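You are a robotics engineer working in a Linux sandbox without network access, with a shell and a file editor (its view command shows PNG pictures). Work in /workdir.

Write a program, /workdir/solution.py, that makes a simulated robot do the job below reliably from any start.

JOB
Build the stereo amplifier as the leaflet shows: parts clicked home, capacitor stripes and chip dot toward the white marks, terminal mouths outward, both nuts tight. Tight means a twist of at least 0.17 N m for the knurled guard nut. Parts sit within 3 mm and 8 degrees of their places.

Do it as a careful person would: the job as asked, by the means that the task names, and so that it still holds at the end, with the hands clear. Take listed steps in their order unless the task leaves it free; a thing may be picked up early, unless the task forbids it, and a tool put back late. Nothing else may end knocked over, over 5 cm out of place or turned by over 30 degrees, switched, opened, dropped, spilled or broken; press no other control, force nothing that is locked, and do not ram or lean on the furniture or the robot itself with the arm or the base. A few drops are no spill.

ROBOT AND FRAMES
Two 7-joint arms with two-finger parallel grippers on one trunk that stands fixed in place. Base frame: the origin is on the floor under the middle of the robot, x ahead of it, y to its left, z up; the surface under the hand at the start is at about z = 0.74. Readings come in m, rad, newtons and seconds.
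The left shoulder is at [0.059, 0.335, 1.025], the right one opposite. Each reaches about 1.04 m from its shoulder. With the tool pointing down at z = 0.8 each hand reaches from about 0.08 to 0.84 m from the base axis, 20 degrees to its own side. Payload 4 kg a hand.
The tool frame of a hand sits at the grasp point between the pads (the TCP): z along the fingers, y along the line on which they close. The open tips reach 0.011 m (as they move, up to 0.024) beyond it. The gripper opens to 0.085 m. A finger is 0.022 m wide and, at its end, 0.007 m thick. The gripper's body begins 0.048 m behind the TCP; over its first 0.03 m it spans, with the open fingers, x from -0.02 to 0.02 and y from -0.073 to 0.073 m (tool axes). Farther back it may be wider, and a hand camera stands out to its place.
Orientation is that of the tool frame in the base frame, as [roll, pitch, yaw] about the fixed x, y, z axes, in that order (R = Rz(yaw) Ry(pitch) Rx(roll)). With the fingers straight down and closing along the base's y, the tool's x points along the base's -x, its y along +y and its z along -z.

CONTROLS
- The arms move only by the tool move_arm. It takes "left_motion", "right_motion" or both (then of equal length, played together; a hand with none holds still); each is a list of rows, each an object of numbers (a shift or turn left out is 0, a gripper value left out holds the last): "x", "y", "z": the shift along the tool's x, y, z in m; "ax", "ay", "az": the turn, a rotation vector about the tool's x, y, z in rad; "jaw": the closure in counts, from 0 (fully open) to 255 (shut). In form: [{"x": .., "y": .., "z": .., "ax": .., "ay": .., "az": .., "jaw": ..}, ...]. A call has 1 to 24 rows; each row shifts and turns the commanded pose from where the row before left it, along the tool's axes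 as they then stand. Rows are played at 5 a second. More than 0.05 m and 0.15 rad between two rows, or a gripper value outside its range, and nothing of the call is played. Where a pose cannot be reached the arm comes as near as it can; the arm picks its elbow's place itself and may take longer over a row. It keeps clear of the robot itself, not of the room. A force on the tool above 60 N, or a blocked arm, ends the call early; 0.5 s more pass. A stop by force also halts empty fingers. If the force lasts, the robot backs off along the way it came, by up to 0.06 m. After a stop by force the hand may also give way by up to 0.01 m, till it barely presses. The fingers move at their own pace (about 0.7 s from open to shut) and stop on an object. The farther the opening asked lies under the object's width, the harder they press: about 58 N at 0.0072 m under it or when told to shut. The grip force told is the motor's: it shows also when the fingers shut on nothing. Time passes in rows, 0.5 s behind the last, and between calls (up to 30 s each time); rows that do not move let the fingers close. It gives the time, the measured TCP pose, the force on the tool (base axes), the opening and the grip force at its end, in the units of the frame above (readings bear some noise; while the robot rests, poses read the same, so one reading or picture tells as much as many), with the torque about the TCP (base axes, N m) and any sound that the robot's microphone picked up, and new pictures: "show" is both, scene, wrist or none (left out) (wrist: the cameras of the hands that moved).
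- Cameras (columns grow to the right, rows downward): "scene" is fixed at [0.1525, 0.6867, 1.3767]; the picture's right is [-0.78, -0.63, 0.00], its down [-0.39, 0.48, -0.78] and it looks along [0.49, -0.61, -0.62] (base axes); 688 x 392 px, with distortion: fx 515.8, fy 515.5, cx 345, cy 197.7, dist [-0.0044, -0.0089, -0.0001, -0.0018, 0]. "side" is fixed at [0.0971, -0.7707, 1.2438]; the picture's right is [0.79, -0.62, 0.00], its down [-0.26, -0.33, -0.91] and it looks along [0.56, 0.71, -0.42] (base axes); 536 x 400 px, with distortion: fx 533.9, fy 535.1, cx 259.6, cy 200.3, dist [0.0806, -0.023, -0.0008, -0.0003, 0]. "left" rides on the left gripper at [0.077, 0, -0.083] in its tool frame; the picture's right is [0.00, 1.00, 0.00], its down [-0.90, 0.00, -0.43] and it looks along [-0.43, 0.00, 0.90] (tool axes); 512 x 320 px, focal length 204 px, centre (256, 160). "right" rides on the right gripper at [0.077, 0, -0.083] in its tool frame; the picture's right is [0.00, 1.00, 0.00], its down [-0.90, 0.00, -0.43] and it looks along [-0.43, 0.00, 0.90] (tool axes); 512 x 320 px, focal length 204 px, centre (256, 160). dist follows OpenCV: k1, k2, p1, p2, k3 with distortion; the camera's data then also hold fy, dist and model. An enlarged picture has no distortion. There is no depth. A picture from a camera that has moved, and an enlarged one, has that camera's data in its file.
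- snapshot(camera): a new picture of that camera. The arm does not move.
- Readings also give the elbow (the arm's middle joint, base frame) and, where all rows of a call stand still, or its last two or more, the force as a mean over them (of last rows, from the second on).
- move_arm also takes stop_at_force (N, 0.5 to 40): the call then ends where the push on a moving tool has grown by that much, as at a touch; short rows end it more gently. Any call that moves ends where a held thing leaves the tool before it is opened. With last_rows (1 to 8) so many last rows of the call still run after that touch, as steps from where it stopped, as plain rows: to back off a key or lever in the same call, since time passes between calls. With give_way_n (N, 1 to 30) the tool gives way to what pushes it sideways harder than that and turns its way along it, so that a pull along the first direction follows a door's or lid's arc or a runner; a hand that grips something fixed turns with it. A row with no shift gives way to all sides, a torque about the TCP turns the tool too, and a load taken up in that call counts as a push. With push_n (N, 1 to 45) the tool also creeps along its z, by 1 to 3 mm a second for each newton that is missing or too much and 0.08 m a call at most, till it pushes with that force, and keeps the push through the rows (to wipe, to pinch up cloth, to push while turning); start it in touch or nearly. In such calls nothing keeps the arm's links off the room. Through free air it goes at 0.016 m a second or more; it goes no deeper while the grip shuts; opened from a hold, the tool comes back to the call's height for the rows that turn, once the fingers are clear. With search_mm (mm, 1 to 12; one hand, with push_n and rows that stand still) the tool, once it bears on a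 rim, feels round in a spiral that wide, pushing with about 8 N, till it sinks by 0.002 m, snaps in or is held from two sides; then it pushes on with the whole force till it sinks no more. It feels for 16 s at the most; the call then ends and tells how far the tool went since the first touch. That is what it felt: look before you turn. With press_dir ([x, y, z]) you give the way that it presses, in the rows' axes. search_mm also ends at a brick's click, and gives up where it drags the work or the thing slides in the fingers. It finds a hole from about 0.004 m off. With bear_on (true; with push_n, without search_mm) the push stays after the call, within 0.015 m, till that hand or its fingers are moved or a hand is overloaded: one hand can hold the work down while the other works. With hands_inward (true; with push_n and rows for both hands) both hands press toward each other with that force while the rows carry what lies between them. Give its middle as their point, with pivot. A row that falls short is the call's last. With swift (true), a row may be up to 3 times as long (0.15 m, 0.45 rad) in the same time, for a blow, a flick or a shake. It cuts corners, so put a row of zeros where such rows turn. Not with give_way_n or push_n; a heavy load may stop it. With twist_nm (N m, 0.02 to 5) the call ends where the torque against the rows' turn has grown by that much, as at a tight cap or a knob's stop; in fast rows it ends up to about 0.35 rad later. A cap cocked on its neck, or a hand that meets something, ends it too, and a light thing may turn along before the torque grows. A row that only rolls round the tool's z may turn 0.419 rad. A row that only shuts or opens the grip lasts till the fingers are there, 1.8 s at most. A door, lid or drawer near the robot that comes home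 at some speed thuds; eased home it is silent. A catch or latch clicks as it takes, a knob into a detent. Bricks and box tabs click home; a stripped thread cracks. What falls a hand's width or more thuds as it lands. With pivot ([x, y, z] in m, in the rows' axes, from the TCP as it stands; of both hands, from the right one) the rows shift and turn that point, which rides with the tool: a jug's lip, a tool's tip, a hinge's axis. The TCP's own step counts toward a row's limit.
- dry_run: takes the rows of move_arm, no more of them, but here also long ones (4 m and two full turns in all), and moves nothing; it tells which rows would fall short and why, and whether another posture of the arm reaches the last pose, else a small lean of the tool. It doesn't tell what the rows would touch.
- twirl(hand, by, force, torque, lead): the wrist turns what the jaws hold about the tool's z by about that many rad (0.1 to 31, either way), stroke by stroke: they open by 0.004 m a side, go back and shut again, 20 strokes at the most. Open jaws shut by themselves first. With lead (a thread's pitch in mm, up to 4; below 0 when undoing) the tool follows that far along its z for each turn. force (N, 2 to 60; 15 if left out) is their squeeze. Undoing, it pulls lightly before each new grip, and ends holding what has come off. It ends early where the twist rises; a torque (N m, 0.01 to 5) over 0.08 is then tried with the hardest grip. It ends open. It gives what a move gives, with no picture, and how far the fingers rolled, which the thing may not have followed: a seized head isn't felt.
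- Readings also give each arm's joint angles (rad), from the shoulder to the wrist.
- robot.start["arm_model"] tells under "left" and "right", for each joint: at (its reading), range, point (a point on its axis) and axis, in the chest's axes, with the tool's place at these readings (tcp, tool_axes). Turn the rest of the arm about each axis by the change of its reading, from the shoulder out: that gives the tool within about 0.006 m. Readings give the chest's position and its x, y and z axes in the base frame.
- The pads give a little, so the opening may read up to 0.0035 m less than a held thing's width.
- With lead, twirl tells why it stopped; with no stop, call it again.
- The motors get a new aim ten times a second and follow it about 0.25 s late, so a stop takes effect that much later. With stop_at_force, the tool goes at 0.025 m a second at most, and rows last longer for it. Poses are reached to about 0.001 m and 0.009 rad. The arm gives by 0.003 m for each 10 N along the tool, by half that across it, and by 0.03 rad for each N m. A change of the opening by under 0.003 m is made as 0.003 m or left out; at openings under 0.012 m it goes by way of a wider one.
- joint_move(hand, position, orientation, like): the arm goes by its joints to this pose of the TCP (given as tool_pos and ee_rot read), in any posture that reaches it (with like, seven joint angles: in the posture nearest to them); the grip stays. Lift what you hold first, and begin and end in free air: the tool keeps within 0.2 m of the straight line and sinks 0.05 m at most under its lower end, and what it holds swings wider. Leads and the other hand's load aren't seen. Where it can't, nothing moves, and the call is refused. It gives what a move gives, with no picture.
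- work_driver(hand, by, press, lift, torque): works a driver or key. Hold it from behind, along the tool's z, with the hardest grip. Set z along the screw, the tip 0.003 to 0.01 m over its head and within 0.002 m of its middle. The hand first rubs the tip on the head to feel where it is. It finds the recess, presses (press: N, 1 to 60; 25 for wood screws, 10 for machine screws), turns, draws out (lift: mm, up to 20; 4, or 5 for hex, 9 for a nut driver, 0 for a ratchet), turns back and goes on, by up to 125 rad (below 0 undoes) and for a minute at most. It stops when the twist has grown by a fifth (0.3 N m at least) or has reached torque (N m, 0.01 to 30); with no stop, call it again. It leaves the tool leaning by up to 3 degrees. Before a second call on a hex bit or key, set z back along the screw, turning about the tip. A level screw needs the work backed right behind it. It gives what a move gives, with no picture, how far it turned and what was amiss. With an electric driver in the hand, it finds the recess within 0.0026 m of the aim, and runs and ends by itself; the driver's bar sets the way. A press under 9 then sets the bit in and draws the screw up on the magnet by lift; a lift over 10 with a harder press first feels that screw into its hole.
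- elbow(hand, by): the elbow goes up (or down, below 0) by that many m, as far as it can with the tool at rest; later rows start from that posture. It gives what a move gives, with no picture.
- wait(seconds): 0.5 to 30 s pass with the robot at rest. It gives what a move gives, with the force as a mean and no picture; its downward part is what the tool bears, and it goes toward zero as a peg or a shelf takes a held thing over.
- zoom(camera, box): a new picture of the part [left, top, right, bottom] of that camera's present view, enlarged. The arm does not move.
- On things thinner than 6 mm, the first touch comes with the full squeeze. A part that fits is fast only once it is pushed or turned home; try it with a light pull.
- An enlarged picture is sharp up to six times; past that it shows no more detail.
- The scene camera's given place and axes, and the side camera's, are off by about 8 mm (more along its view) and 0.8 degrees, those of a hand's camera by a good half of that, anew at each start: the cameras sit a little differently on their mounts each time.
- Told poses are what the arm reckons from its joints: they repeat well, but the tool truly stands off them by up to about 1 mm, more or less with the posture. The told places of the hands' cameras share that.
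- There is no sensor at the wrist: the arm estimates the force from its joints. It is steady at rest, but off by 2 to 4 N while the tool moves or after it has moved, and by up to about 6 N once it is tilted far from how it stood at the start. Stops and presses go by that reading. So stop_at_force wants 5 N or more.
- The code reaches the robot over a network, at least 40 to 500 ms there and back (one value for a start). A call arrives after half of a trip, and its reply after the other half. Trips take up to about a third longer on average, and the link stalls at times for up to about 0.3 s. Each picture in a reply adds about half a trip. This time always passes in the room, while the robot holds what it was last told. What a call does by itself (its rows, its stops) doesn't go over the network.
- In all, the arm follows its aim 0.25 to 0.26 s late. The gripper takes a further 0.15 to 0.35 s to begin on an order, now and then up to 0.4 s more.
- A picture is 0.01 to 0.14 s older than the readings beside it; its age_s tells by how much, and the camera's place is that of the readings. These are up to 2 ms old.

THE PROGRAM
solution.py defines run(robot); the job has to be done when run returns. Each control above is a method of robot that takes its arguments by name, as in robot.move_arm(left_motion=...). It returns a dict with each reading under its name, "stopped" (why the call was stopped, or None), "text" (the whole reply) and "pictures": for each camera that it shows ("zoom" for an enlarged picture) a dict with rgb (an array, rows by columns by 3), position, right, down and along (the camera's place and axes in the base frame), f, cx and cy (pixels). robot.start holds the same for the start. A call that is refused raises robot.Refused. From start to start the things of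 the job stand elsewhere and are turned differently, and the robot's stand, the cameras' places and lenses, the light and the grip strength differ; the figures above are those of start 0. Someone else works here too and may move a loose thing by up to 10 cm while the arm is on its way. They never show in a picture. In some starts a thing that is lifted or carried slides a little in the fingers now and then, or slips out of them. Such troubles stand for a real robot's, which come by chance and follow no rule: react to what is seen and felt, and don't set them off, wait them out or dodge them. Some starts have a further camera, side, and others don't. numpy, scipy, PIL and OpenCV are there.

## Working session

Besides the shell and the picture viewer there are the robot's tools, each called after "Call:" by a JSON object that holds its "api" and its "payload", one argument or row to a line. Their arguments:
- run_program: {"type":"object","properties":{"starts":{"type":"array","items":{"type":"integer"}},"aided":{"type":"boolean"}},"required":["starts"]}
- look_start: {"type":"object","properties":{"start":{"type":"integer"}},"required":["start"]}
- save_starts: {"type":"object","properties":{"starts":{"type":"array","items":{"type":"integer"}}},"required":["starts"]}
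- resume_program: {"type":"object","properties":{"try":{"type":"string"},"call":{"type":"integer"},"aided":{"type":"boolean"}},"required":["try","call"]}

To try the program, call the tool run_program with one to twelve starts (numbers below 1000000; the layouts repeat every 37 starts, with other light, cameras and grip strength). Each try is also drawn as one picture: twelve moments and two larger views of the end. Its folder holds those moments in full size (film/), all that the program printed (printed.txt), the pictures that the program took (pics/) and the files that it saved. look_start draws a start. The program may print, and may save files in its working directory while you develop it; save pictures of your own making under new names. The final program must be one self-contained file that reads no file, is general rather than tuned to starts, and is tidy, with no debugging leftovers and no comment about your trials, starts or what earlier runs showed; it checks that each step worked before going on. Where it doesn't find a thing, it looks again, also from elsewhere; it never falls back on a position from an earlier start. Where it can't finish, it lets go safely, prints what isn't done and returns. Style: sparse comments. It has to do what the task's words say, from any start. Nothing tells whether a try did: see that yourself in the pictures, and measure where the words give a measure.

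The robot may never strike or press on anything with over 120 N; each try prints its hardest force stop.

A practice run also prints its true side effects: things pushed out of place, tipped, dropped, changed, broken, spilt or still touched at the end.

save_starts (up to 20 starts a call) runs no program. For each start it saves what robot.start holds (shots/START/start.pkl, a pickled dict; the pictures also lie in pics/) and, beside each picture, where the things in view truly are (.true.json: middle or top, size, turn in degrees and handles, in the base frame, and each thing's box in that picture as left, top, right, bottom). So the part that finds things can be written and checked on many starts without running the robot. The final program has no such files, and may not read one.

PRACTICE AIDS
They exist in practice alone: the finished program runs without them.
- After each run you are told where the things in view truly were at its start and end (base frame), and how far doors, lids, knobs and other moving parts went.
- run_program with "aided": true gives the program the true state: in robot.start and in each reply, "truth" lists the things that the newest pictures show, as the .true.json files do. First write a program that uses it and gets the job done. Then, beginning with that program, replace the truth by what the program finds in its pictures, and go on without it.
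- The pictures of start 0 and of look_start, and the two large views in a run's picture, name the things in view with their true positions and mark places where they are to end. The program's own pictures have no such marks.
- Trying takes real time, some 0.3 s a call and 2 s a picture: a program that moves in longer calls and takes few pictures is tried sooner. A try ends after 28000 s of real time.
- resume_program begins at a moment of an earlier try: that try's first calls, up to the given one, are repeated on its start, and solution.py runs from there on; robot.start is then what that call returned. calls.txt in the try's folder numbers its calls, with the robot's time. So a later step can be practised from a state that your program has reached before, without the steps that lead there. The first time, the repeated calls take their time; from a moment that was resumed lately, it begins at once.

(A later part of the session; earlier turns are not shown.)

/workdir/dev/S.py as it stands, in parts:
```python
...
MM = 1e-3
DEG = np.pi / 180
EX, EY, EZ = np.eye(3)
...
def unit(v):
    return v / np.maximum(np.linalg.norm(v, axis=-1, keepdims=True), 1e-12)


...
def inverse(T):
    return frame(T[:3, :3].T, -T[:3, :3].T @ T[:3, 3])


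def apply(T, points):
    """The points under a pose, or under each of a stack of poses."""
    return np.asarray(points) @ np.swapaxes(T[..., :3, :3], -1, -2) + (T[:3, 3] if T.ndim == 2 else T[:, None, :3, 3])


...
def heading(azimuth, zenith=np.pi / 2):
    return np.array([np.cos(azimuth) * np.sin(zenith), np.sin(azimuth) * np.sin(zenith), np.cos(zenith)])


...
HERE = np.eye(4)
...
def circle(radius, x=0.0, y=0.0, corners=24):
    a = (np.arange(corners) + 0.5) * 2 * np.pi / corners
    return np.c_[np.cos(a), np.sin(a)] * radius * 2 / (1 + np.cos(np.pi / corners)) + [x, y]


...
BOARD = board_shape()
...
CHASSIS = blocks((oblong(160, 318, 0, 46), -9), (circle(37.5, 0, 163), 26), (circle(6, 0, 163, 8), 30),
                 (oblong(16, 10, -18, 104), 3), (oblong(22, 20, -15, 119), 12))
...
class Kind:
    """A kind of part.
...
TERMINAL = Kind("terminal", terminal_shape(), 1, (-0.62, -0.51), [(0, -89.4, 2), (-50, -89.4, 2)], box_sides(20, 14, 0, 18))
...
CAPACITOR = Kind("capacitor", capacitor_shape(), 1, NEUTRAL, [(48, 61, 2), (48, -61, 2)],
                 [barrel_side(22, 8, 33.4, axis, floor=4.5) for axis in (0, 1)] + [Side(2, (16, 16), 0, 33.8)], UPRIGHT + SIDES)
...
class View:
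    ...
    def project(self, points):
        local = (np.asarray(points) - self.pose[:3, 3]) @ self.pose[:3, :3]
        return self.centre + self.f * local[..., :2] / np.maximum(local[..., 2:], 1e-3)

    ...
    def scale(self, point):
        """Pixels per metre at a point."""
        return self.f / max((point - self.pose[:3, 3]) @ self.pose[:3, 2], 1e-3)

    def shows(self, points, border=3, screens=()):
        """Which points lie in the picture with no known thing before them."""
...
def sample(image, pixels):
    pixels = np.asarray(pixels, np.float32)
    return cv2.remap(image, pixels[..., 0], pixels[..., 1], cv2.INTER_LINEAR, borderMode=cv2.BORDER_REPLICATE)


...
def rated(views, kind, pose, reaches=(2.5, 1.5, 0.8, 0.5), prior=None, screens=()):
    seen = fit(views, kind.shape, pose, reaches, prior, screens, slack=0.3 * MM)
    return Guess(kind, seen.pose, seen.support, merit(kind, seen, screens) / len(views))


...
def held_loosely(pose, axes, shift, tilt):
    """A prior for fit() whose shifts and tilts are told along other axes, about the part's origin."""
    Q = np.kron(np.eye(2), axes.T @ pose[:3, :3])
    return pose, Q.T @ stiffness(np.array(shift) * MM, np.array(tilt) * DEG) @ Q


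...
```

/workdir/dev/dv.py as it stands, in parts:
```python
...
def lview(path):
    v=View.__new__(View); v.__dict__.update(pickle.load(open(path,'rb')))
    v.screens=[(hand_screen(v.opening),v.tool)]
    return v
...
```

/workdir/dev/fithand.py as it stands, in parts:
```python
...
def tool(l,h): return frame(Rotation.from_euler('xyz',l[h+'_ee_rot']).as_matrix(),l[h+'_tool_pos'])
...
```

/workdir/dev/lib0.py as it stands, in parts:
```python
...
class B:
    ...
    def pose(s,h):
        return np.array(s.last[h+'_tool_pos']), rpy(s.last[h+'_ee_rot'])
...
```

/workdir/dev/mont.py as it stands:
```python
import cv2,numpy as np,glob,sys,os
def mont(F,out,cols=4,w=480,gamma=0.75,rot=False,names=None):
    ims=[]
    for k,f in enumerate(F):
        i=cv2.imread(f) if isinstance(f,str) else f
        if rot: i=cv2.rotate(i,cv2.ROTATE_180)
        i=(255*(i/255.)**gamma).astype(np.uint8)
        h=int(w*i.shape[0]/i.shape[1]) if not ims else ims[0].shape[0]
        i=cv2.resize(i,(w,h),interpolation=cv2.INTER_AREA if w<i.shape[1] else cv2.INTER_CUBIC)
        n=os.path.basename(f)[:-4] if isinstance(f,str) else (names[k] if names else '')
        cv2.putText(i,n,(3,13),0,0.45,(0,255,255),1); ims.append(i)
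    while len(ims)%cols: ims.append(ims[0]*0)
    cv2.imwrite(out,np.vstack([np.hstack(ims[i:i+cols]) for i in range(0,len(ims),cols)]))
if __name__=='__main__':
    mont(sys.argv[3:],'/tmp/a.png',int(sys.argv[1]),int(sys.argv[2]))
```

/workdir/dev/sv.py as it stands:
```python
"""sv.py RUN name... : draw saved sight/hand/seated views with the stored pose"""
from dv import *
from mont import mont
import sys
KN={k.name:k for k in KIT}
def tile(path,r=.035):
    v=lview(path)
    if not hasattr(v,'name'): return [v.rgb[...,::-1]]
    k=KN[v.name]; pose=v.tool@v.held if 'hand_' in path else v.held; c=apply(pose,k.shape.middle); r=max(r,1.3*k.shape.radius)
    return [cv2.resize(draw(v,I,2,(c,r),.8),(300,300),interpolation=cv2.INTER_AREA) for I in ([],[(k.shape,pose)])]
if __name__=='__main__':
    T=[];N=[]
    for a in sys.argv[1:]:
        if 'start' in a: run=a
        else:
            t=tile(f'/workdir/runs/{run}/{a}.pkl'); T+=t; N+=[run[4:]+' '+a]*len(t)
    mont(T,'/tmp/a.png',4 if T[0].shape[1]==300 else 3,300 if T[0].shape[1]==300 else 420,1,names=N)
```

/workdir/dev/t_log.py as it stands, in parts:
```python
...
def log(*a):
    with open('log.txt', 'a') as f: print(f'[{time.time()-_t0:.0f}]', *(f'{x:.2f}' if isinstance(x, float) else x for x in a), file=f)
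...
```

```bash
cd /workdir/dev; python3 sv.py 018_start4 sight_005 hand_009 018_start11 sight_006 018_start9 sight_002 hand_006 018_start2 sight_013 018_start13 hand_008 019_start21 sight_008; grep -n -B3 -A22 "sight_005" ../runs/018_start4/log.txt | grep -v feel | cut -c1-170; grep -n -B3 -A22 "sight_013" ../runs/018_start2/log.txt | grep -v feel | cut -c1-170
```

```text
179-[1031] put [-0.3  0.2  0.2] [ 1.  -1.3 -0.2]
180-[1034] == PLAN terminal right 50 -40 4.67 True [-200.2   40.3  -20.9] [  0.  -89.4   2. ]
181:[1043] sight sight_005 0.61 -20.17 [1.4 1.6 0.1] [0.3 0.1 0. ]
182-[1043] TROUBLE Gone the terminal isn't where it was [-186.8   25.9   47.2]
183-[1045] search ['terminal'] [-0.2  0.  -0. ]
184-[1050] sv [-0.2 -0.  -0. ] 0.42 sv_027
185-[1054] sv [-0.2  0.1 -0. ] 0.42 sv_028
186-[1059] exam [-201.    41.3  -16. ] close_049 terminal 0.85 98.10 78.52
187-[1064] exam [-199.8   40.   -20.9] close_050 terminal 0.89 103.93 84.21
188-[1064] == PLAN terminal right -30 60 6.32 True [-199.7   40.5  -21.5] [  0.  -89.4   2. ]
189-[1071] sight sight_006 0.93 120.75 [0.9 0.6 0.2] [ 0.1 -0.3 -0.1]
192-[1076] down 2.62 [ 0.1 -0.  -1.9] [-2.9  3.4  8.4]
193-[1077] ground 0.68 [-3.   3.2  8.6]
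194-[1081] grip 20.10 20.00 [-1.   3.8  1.4] [-0.  -0.2 -0.2] 30.60
195-[1084] hand hand_009 0.87 0.87 0 [-0.8  0.2  0.1] 0.01 20.10
196-[1096] hand hand_010 0.79 0.79 0 [-0.1  0.   0. ] 0.07 20.10
197-[1096] board 0.82 637 [0.2 0.5 1.3] [ 0.1  0.1 -0. ] 0.00
200-[1109] touch [ 0.4 -0.7  1.4] rim 3.80 [-1.8  3.1  3.4]
201-[1114]   push 14 {} [  -0.  -111.3   31.9] F [-1.7  2.1 12.8] 
202-[1121] HEARD right heard: snap
203-[1121]   push 25 {} [   0.1 -111.8   30.6] F [-2.3  2.5 23.3] heard: snap
267-[1505] put [ 0.6 -1.   0.2] [-0.7 -2.4  0.3]
268-[1509] == PLAN choke left 60 -30 4.87 True [-199.3  189.   -19.5] [  0. -41.   2.]
269:[1516] sight sight_013 0.89 43.72 [ 0.1 -0.9  0.2] [-0.1  0.1 -0.1]
271-[1522] down 4.63 [-0.4 -0.4  0. ] [ 2.8  0.  -1.4]
272-[1530] grip 16.90 17.00 [ 1.5  0.8 -2.1] [-0.5  0.1  0.2] 45.00
273-[1535] hand hand_022 0.87 0.87 0 [ 0.2 -0.4 -0.2] 0.40 16.90
274-[1554] hand hand_023 0.78 0.78 0 [ 0.1 -0.1 -0.1] -0.66 16.90
275-[1554] board 0.79 695 [ 0.9 -1.4  0.9] [ 0.2 -0.1  0. ] 0.00
278-[1574] touch [-1.  -0.1  1.8] rim 3.80 [-1.8 -1.5  1.9]
279-[1581]   push 14 {} [  0.3 -25.7  33.4] F [-1.5 -0.1 11.8] 
280-[1590]   push 25 {} [  0.2 -25.4  33.2] F [-2.5  0.6 23.3] 
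281-[1598]   push 2 {} [  0.5 -26.   33.7] F [-1.6 -1.7  7.8] 
282-[1598] pushed False [-0.9 -0.3  1.8]
283-[1605] board 0.83 814 [ 0.6 -1.3  1. ] [ 0.3 -0.   0. ] 0.00
284-[1605] seated seated_004 0.86 45.13 [0.2 1.4 2.7] [-0.1 -0.1 -0.6] True
287-[1633] press right [-0.9  0.   3. ]
288-[1641] HEARD right heard: snap
289-[1641]   push 20 {} [ -0.8 -40.9  41.1] F [-1.4 -1.4 16.6] heard: snap
290-[1649]   push 2 {} [ -0.5 -40.8  41.2] F [-0.1 -0.9  5.6] 
291-[1649] pressed True [-0.5  0.2  1.7]
```

View /tmp/a.png

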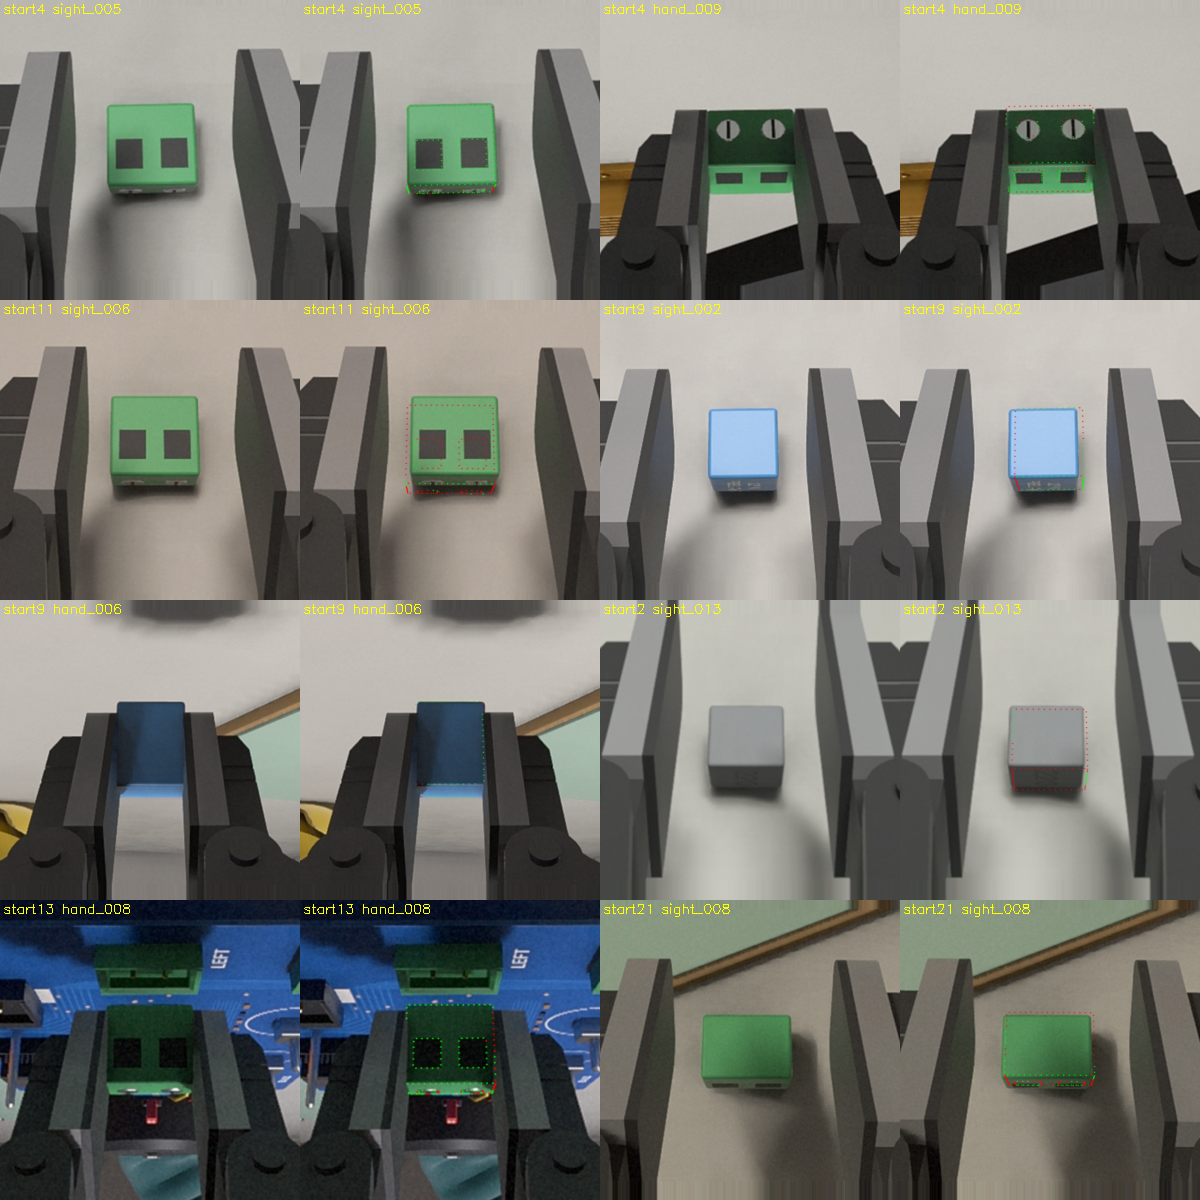

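```bash
cd /workdir/dev; cat > q.py <<'EOF'
from dv import *
import S
np.set_printoptions(precision=2,suppress=True,linewidth=200)
old=Kind.off_tint
def spy(self,t):
    r=old(self,t); print('    tint',t,r); return r
Kind.off_tint=spy
for p in ['018_start4/sight_005','018_start11/sight_006','018_start13/hand_008']:
    v=lview('/workdir/runs/'+p+'.pkl'); pose=v.tool@v.held if 'hand_' in p else v.held
    g=rated([v],TERMINAL,pose,(3,2,1,.6,.5),held_loosely(pose,np.eye(3),(3,3,.25),(.3,.3,4)))
    print(p,g.support,g.merit,v.rgb.max(), sample(v.rgb,v.project(apply(pose,np.array([[0,-6.8,4],[5,-6.8,11]])*MM))[None]))
EOF
python3 q.py; sed -n 150,190p ../src/b_shapes.py; grep -n "def tints" -A6 ../src/*.py; cat ../src/d_bench.py
```

```text
    tint [ 0.   -0.03] 0.4217862841850609
018_start4/sight_005 0.8718292926310689 -28.214987221941016 198 [[[ 94 164 108]
  [ 46  45  44]]]
    tint [ 0.05 -0.1 ] 0.43018563079337313
018_start11/sight_006 0.5663673346906528 -142.330092091982 182 [[[ 92 152  95]
  [ 54  50  48]]]
    tint [-0.75 -0.46] 0.12708997124833468
018_start13/hand_008 0.6265750288027246 14.802011635368668 255 [[[ 9 34 17]
  [ 5  4  5]]]
    return shape.finish()


def sink_shape():
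    shape = Shape().prism(oblong(29.6, 54), 0, 4.2, "glossy")
    for k in range(8):
        shape.prism(oblong(29.6, 1.35, 0, (k - 3.5) * 4.38), 4.2, 22.1, "glossy", traced="st")
    for y in (-22.1, 22.1):
        shape.mark(circle(2.25, 0, y, 12), 2, 4.2, None)
    return shape.finish(2)


def plate_shape():
    shape = Shape().prism(oblong(46, 218), 0, 5, "glossy")
    for y, radius in ((-97, 2.8), (97, 2.8), (-32, 5), (-16, 5), (0, 5), (16, 5), (32, 5)):
        shape.mark(circle(radius, 0, y, 12), 2, 5, None)
    return shape.finish(2)


def lettered_box(width, depth, height, letters):
    shape = Shape().prism(oblong(width, depth), 0, height, "plain", "glossy")
    return shape.mark(oblong(*letters), 2, height, "rough", traced=False).finish()


def bored(shape, radius, bottom, top=None):
    shape.mark(circle(radius, corners=12), 2, bottom, None, -1)
    return (shape if top is None else shape.mark(circle(radius, corners=12), 2, top, None)).finish()


def sleeve_shape():
    return bored(Shape().prism(circle(6.5), 0, 41.3, "shaded", "plain"), 2.8, 0, 41.3)


def nut_shape():
    shape = Shape().prism(circle(6.15), 0, 4.05, "glossy", traced="bs").prism(circle(10.75), 4.05, 12.5, "glossy")
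    return bored(shape, 2.85, 0, 12.5)


def knob_shape(radius):
    shape = Shape().prism(circle(radius), 0, 15.45, "glossy")
    return bored(shape.prism(circle(radius), 15.45, 16.65, None, "plain", circle(radius - 0.95), "t"), 3, 0)
../src/f_survey.py:33:def tints(colours):
../src/f_survey.py-34-    colours = np.log(colours + 6.0)
../src/f_survey.py-35-    return colours[..., ::2] - colours[..., 1:2]
../src/f_survey.py-36-
../src/f_survey.py-37-
../src/f_survey.py-38-def fit_board(view, guess):
../src/f_survey.py-39-    fits = []


# ---------------------------------------------------------------- what stands on the bench

class Relief:
    """The heights of things on a grid of 1 mm, to keep the hands clear of them."""
    CORNER, SIZE = np.array([-0.48, -0.85]), np.array([900, 1750])

    def __init__(self, heights=None):
        self.heights = np.full(self.SIZE, TABLE, np.float32) if heights is None else heights.copy()
        self.grown = {}

    def cells(self, points):
        return np.clip(np.rint((points[..., :2] - self.CORNER) / MM), 0, self.SIZE - 1).astype(np.int32)

    def cover(self, points):
        outline = cv2.convexHull(self.cells(points)[:, ::-1].copy())
        x, y, width, depth = cv2.boundingRect(outline)
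        mask = cv2.fillConvexPoly(np.zeros((depth, width), np.uint8), outline - [x, y], 1) > 0
        patch = self.heights[y:y + depth, x:x + width]
        patch[mask] = np.maximum(patch[mask], points[:, 2].max())
        self.grown = {}

    def add(self, shape, pose=HERE):
        for corners in shape.corners:
            self.cover(apply(pose, corners))
        return self

    def height(self, points, margin=0):
        """The highest thing within margin (mm) of each point."""
        if margin not in self.grown:
            self.grown[margin] = cv2.dilate(self.heights, disc(margin) if margin < 5 else np.ones((2 * margin + 1,) * 2))
        cells = self.cells(points)
        return self.grown[margin][cells[..., 0], cells[..., 1]]

    def room(self, points, margin):
        return (points[..., 2] - self.height(points, margin)).min(-1, initial=1)

    def admits(self, R, spots, opening):
        """At which of the spots the hand may stand, so turned, with its fingers close to things."""
        fingers, body = (points @ R.T for points in hand_points(round(opening / MM)))
        free = np.ones(len(spots), bool)
        for points, margin, room in ((fingers[np.argsort(fingers[:, 2])[:8]], 1, 1.1), (fingers, 1, 1.1), (body, 9, 4)):
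            if free.any():
                points = points[points[:, 2] + spots[free, 2].min() < self.highest(spots[0], points) + room * MM]
                free[free] = self.room(spots[free, None] + points, margin) > room * MM
        return free

    def highest(self, spot, points):
        (x0, y0), (x1, y1) = self.cells(spot + np.array([points.min(0) - 0.06, points.max(0) + 0.06]))
        return self.heights[x0:x1 + 1:2, y0:y1 + 1:2].max()

    def passes(self, poses, opening, load=NOTHING):
        """Whether the hand and its load keep well away from things."""
        fingers, body = hand_points(round(opening / MM))
        return self.room(apply(poses, np.vstack([fingers[::3], body, load])), 14) > 12 * MM

    def lets_see(self, point, eyes):
        rays = point + (eyes[:, None] - point) * np.linspace(0.05, 1, 40)[:, None]
        return self.room(rays, 3) > -1 * MM


def bare_bench(leaflet):
    relief = Relief().add(MAT_SHAPE).add(HOLDERS)
    for x in np.arange(0, 180, 0.7):
        z = min(x / 150, 1) * 258 + 5
        relief.cover(apply(leaflet, np.array([[x - 2, -215, z], [x - 2, 215, z]]) * MM))
    relief.cover(np.array([[x, y, 1.0] for x in (WALL, 1) for y in (-1, 1)]))
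    return relief


def grounded(kind, pose):
    """A measured pose, made level where it nearly is, and by how much it then floats over the table or the mat."""
    up = max(FACES, key=lambda face: face @ pose[2, :3])
    if not kind.folds and abs(pose[2, 2]) < 0.5:
        up = unit(pose[2, :3] * [1, 1, 0])
    if angle(up, pose[2, :3]) < 3.5 * DEG:
        R = turn_onto(pose[:3, :3] @ up, EZ) @ pose[:3, :3]
        pose = frame(R, apply(pose, kind.shape.middle) - R @ kind.shape.middle)
    lowest = apply(pose, kind.shape.hull)[:, 2].min()
    float_by = min((lowest - level - 0.15 * MM for level in (TABLE, MAT)), key=abs)
    return pose, float_by * (abs(float_by) < 3.5 * MM)


class Thing:
    """Something on the bench. kind and pose are None till it is recognised; place is set once it is built in."""

    def __init__(self, spot, outline=None, doubt=0.0):
        self.spot, self.outline, self.doubt = spot, outline, doubt
        self.kind = self.pose = self.place = None
        self.error = 0.0

    def see(self, kind, pose):
        self.kind, (self.pose, self.error) = kind, grounded(kind, pose)
        self.spot = apply(self.pose, kind.shape.middle)
        return self

    @property
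    def true_pose(self):
        """The pose without the error that the arm makes in the height of the bench."""
        return shifted(self.pose, -EZ * self.error)

    def add_to(self, relief):
        if self.kind:
            relief.add(self.kind.shape, self.true_pose)
        else:
            relief.cover(np.c_[self.outline, np.full(len(self.outline), self.spot[2] + 0.04)])
```

```bash
cd /workdir/dev; cat > q.py <<'EOF'
from dv import *
import sys, multiprocessing as mp
np.set_printoptions(precision=2,suppress=True,linewidth=200)
ARC=np.array([[heading((180+90*k+a)*DEG)*9.95+33.4*EZ for a in range(-16,17,4)] for k in range(4)])*MM
def one(p):
    v=lview(p)
    if getattr(v,'name','')!='capacitor': return None
    k=CAPACITOR; pose=v.tool@v.held if 'hand_' in p else v.held
    scr=[(BOARD,HERE),(CHASSIS,HERE)]
    g=rated([v],k,pose,(3,2,1,.6,.5),held_loosely(pose,np.eye(3),(2,2,1),2),scr)
    eye=unit(apply(inverse(g.pose),v.pose[:3,3])-33.4*MM*EZ)
    P=apply(g.pose,ARC.reshape(-1,3)); vis=v.shows(P).reshape(4,-1).mean(1)
    L=np.median(sample(v.rgb,v.project(P)[None])[0].mean(1).reshape(4,-1),1)
    return p,g.support,eye[2],vis,L
if __name__=='__main__':
    P=sorted(p for r in ['016','018','019'] for n in ('sight','hand','seated') for p in glob.glob(f'/workdir/runs/{r}_*/{n}_*.pkl'))
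    with mp.Pool(2) as pool: R=[r for r in pool.map(one,P,8) if r]
    for lo,hi in ((.1,.3),(.3,.5),(.5,.8),(.8,1.1)):
        r=[x for x in R if lo<x[2]<=hi and x[1]>.5]
        if not r: continue
        L=np.array([np.log((x[4][0]+3)/(x[4][1:].max()+3)) for x in r])
        print(lo,hi,len(r),np.percentile(L,[0,2,10,50,90]))
        for i in np.argsort(L)[:7]: print('    ',r[i][0][14:-4],round(r[i][1],2),r[i][3],r[i][4])
EOF
time OMP_NUM_THREADS=1 python3 q.py
```

```text
0.1 0.3 66 [-1.53 -1.4  -0.7  -0.08  0.69]
     019_start31/hand_020 0.79 [1. 1. 1. 1.] [ 25.33  40.33   9.33 128.33]
     019_start31/hand_017 0.82 [1. 1. 1. 1.] [ 37.33  52.33  16.   165.33]
     019_start31/hand_019 0.83 [1. 1. 1. 1.] [ 38.    59.    14.33 151.67]
     019_start31/hand_018 0.8 [1. 1. 1. 1.] [33.   47.67 13.67 97.33]
     018_start14/hand_033 0.6 [1. 1. 1. 1.] [ 41.    64.    54.33 115.33]
     018_start1/hand_021 0.83 [0. 1. 1. 1.] [ 60.67  69.    49.67 142.  ]
     019_start27/hand_023 0.85 [1. 1. 1. 1.] [ 58.33 101.    58.   122.  ]
0.3 0.5 19 [-1.07 -1.01 -0.72 -0.06  0.67]
     018_start11/hand_021 0.8 [1. 1. 1. 1.] [ 38.33 117.33  30.    92.67]
     018_start11/hand_022 0.58 [1. 1. 1. 1.] [36.67 94.33 34.33 64.  ]
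     019_start25/hand_020 0.57 [0. 1. 1. 1.] [38.67 79.   27.33 34.67]
     018_start5/sight_014 0.84 [1. 1. 1. 1.] [ 77.67  74.33  41.   143.67]
     019_start25/hand_019 0.72 [0.11 1.   1.   1.  ] [ 90.    90.    14.33 140.  ]
     019_start30/hand_023 0.63 [1. 1. 1. 1.] [42.33 53.33 39.67 55.  ]
     018_start5/hand_026 0.79 [1. 1. 1. 1.] [ 83.67 102.    26.67  44.33]
0.5 0.8 101 [-1.47 -0.81 -0.44  0.27  1.09]
     016_start7/hand_024 0.52 [1.   1.   0.22 1.  ] [15.33  6.33 15.33 76.67]
     016_start7/hand_023 0.55 [1. 1. 0. 1.] [30.67  4.33 28.   76.  ]
     018_start4/hand_022 0.58 [1. 1. 1. 1.] [25.   59.67 21.33 38.33]
     018_start14/hand_027 0.56 [0. 1. 1. 1.] [18.   12.67 10.67 43.33]
     018_start14/hand_028 0.56 [0. 1. 1. 1.] [18.67  9.   11.33 42.67]
     016_start24/hand_024 0.65 [1. 1. 1. 1.] [24.   48.67 17.67 12.  ]
     018_start14/hand_029 0.58 [0.11 1.   1.   1.  ] [22.67 11.67 11.   44.  ]
0.8 1.1 127 [-2.25 -1.12 -0.09  0.68  1.15]
     018_start5/hand_029 0.73 [1. 1. 1. 1.] [ 1.   23.   17.67 35.  ]
     018_start5/hand_028 0.81 [1. 1. 1. 1.] [ 2.   35.33  1.    4.33]
     018_start5/sight_015 0.76 [1. 1. 1. 1.] [ 50.33 187.67  82.67  42.  ]
     019_start16/sight_014 0.79 [1. 1. 1. 1.] [11.33 35.   11.33 15.  ]
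     019_start16/hand_028 0.58 [1. 1. 1. 1.] [ 90.   242.67  62.    82.33]
     019_start16/hand_027 0.79 [1. 1. 1. 1.] [27.   76.   23.67 25.33]
     019_start23/sight_013 0.53 [1. 1. 1. 1.] [ 59.     8.67  29.33 141.67]
real	0m9.864s
user	0m17.040s
sys	0m1.291s
```

```bash
cd /workdir/dev; cat > q2.py <<'EOF'
from dv import *
from mont import mont
import sys
ARC=np.array([[heading((180+90*k+a)*DEG)*9.95+33.4*EZ for a in range(-16,17,8)] for k in range(4)])*MM
T=[];N=[]
for p in sys.argv[1:]:
    v=lview('/workdir/runs/'+p+'.pkl'); k=CAPACITOR; pose=v.tool@v.held if 'hand_' in p else v.held
    g=rated([v],k,pose,(3,2,1,.6,.5),held_loosely(pose,np.eye(3),(2,2,1),2))
    c=apply(g.pose,k.shape.middle); q=v.project(c); r=int(.028*v.scale(c))
    im=cv2.resize(cv2.getRectSubPix((255*(v.rgb[...,::-1]/255.)**.6).astype(np.uint8),(2*r,2*r),tuple(map(float,q))),(300,300),interpolation=cv2.INTER_CUBIC)
    for j in range(4):
        for x in v.project(apply(g.pose,ARC[j])): cv2.circle(im,tuple(np.rint((x-q)*150/r+149.5).astype(int).tolist()),1,(0,255,0) if j==0 else (0,0,255),-1)
    T.append(im);N.append(p[:3]+p[9:])
mont(T,'/tmp/a.png',4,300,1,names=N)
EOF
python3 q2.py 018_start5/sight_014 018_start5/sight_015 018_start5/hand_028 018_start5/hand_029 019_start31/hand_020 018_start11/hand_021 016_start7/hand_024 018_start4/hand_022 018_start14/hand_027 016_start24/hand_024 019_start23/sight_013 019_start25/hand_020; grep -n "capacitor" -A8 ../runs/018_start5/log.txt | grep -v feel | cut -c1-150 | sed -n 1,200p | grep -A9 PLAN | head -70
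```

```text
247:[1325] == PLAN capacitor left 40 -50 3.84 False [ 83.2 265.8  -8.8] [-200.  -10.  -28.]
248-[1339] sight sight_010 0.79 104.50 [-0.5 -0.6  0.1] [-0.   0.5  0.2]
251-[1348] down 2.32 [-0.1 -0.3 -1.7] [-2.7 -0.9  8.4]
252-[1352] ground 0.58 [-2.7 -1.   8.5]
253-[1363] grip 22.00 22.00 [ 0.2 -1.3  0.8] [ 0.4 -0.9 -0. ] 56.20
254-[1368] hand hand_018 0.80 0.80 0 [0.6 0.5 1.1] -0.37 22.00
255-[1379] FOLLOW [-87.3 -23.8  26.6  79.2  27.8 730.1] [-0.9  0.7  1.4] [ 1.5  2.1  2.5  1.9 -1.3  2.  -3.1] left hand out of reach, approached as fa
--
261:[1412] == PLAN capacitor left 40 -50 3.94 False [ 83.2 265.   -7.7] [-200.  -10.  -28.]
262-[1412] UNWIND left [ 0.9  1.8  2.   2.  -1.9  1.4  0.4] -1.98
263-[1424] unwound [-0.6  0.2 -0.8  1.7  0.1  1.3  1.4] 0.19 0.34
264-[1431] sight sight_011 0.81 106.60 [-0.8  0.3 -0. ] [-0.1  0.   0.2]
266-[1436] down 2.32 [ 0.1  0.2 -2.2] [-0.5  0.1  7.9]
267-[1440] ground 0.11 [-0.5  0.   8. ]
268-[1450] grip 22.00 22.00 [0.9 0.2 1.4] [ 0.3 -0.4  0.2] 56.30
269-[1455] hand hand_020 0.82 0.82 0 [0.3 0.3 0.1] -0.42 22.00
--
277:[1528] == PLAN capacitor left 0 0 1.75 False [ 82.5 265.1  -7.8] [-211.1    2.5  -16.6]
278-[1537] sight sight_012 0.85 135.20 [-0.4  0.6  0. ] [-0.3  0.   0.2]
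280-[1541] down 6.35 [-0.2 -0.7  0.1] [-0.2 -0.3  1.7]
281-[1550] grip 34.10 33.80 [ 0.5 -0.9  1.7] [ 0.1 -0.  -0.6] 56.70
282-[1555] hand hand_022 0.85 0.85 0 [0.2 0.4 0.5] 0.14 34.10
283-[1569] hand hand_023 0.86 0.86 0 [ 0.  0. -0.] 0.14 34.10
--
287:[1580] == PLAN capacitor right 60 -30 4.38 True [-199.5  -11.3  -16. ] [48. 61.  2.]
288-[1594] sight sight_013 0.84 104.11 [-1.4 -0.2  0.2] [-0.1 -0.5  0.1]
291-[1602] down 2.38 [-0.4 -0.5 -0.8] [ 0.  -0.4  4.4]
292-[1604] ground 1.52 [-1.2 -0.9 10.1]
293-[1610] grip 22.00 22.00 [-0.1 -0.6  2.2] [ 0.2  0.4 -0.4] 46.20
294-[1614] hand hand_024 0.84 0.84 0 [-0.9 -0.   1.3] 0.22 22.00
295-[1631] hand hand_025 0.57 0.57 0 [ 0.   0.2 -0.2] -0.43 22.00
--
311:[1718] == PLAN capacitor left 55 -20 4.70 True [ 22.3 429.2 -13.1] [ 48. -61.   2.]
312-[1729] sight sight_014 0.87 118.44 [ 0.2  0.3 -0.2] [-0.2 -0.9  0.2]
314-[1735] down 1.83 [ 0.3  0.7 -1.2] [-3.2  2.5  5.1]
315-[1738] ground 0.60 [-3.1  2.4  5.2]
316-[1745] grip 22.00 22.00 [-2.5  2.8 -0.3] [-0.  -0.5 -0.5] 57.20
317-[1750] hand hand_026 0.78 0.78 0 [0.6 0.  1.2] 0.22 22.00
318-[1764] hand hand_027 0.51 0.51 0 [0.1 0.1 0. ] -0.28 21.60
319-[1764] board 0.73 780 [-0.   0.4  0.9] [-0.2 -0.  -0. ] 0.00
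--
335:[1845] TROUBLE Trouble the capacitor sits askew [ 81.6 -51.  101.3]
336:[1849] == PLAN capacitor left -2 10 2.78 True [ 48.4 -61.1  21.2] [ 48. -61.   2.]
337-[1854] sight sight_015 0.77 57.94 [ 0.6 -0.4  0.1] [ 0.9 -0.7  5.1]
339-[1859] down 20.07 [0.1 0.2 0. ] [ 0.7 -0.3  1.9]
340-[1868] grip 22.00 22.00 [-0.2 -0.5  2. ] [ 1.  -0.3 -0.3] 56.70
341-[1873] hand hand_028 0.82 0.82 0 [ 0.6 -0.   0. ] 0.30 22.00
342-[1883] hand hand_029 0.65 0.65 0 [ 0.  -0.2  0. ] 0.28 22.00
343-[1883] board 0.85 442 [ 0.2 -0.5  0.4] [ 0.1 -0.1 -0. ] 0.00
```

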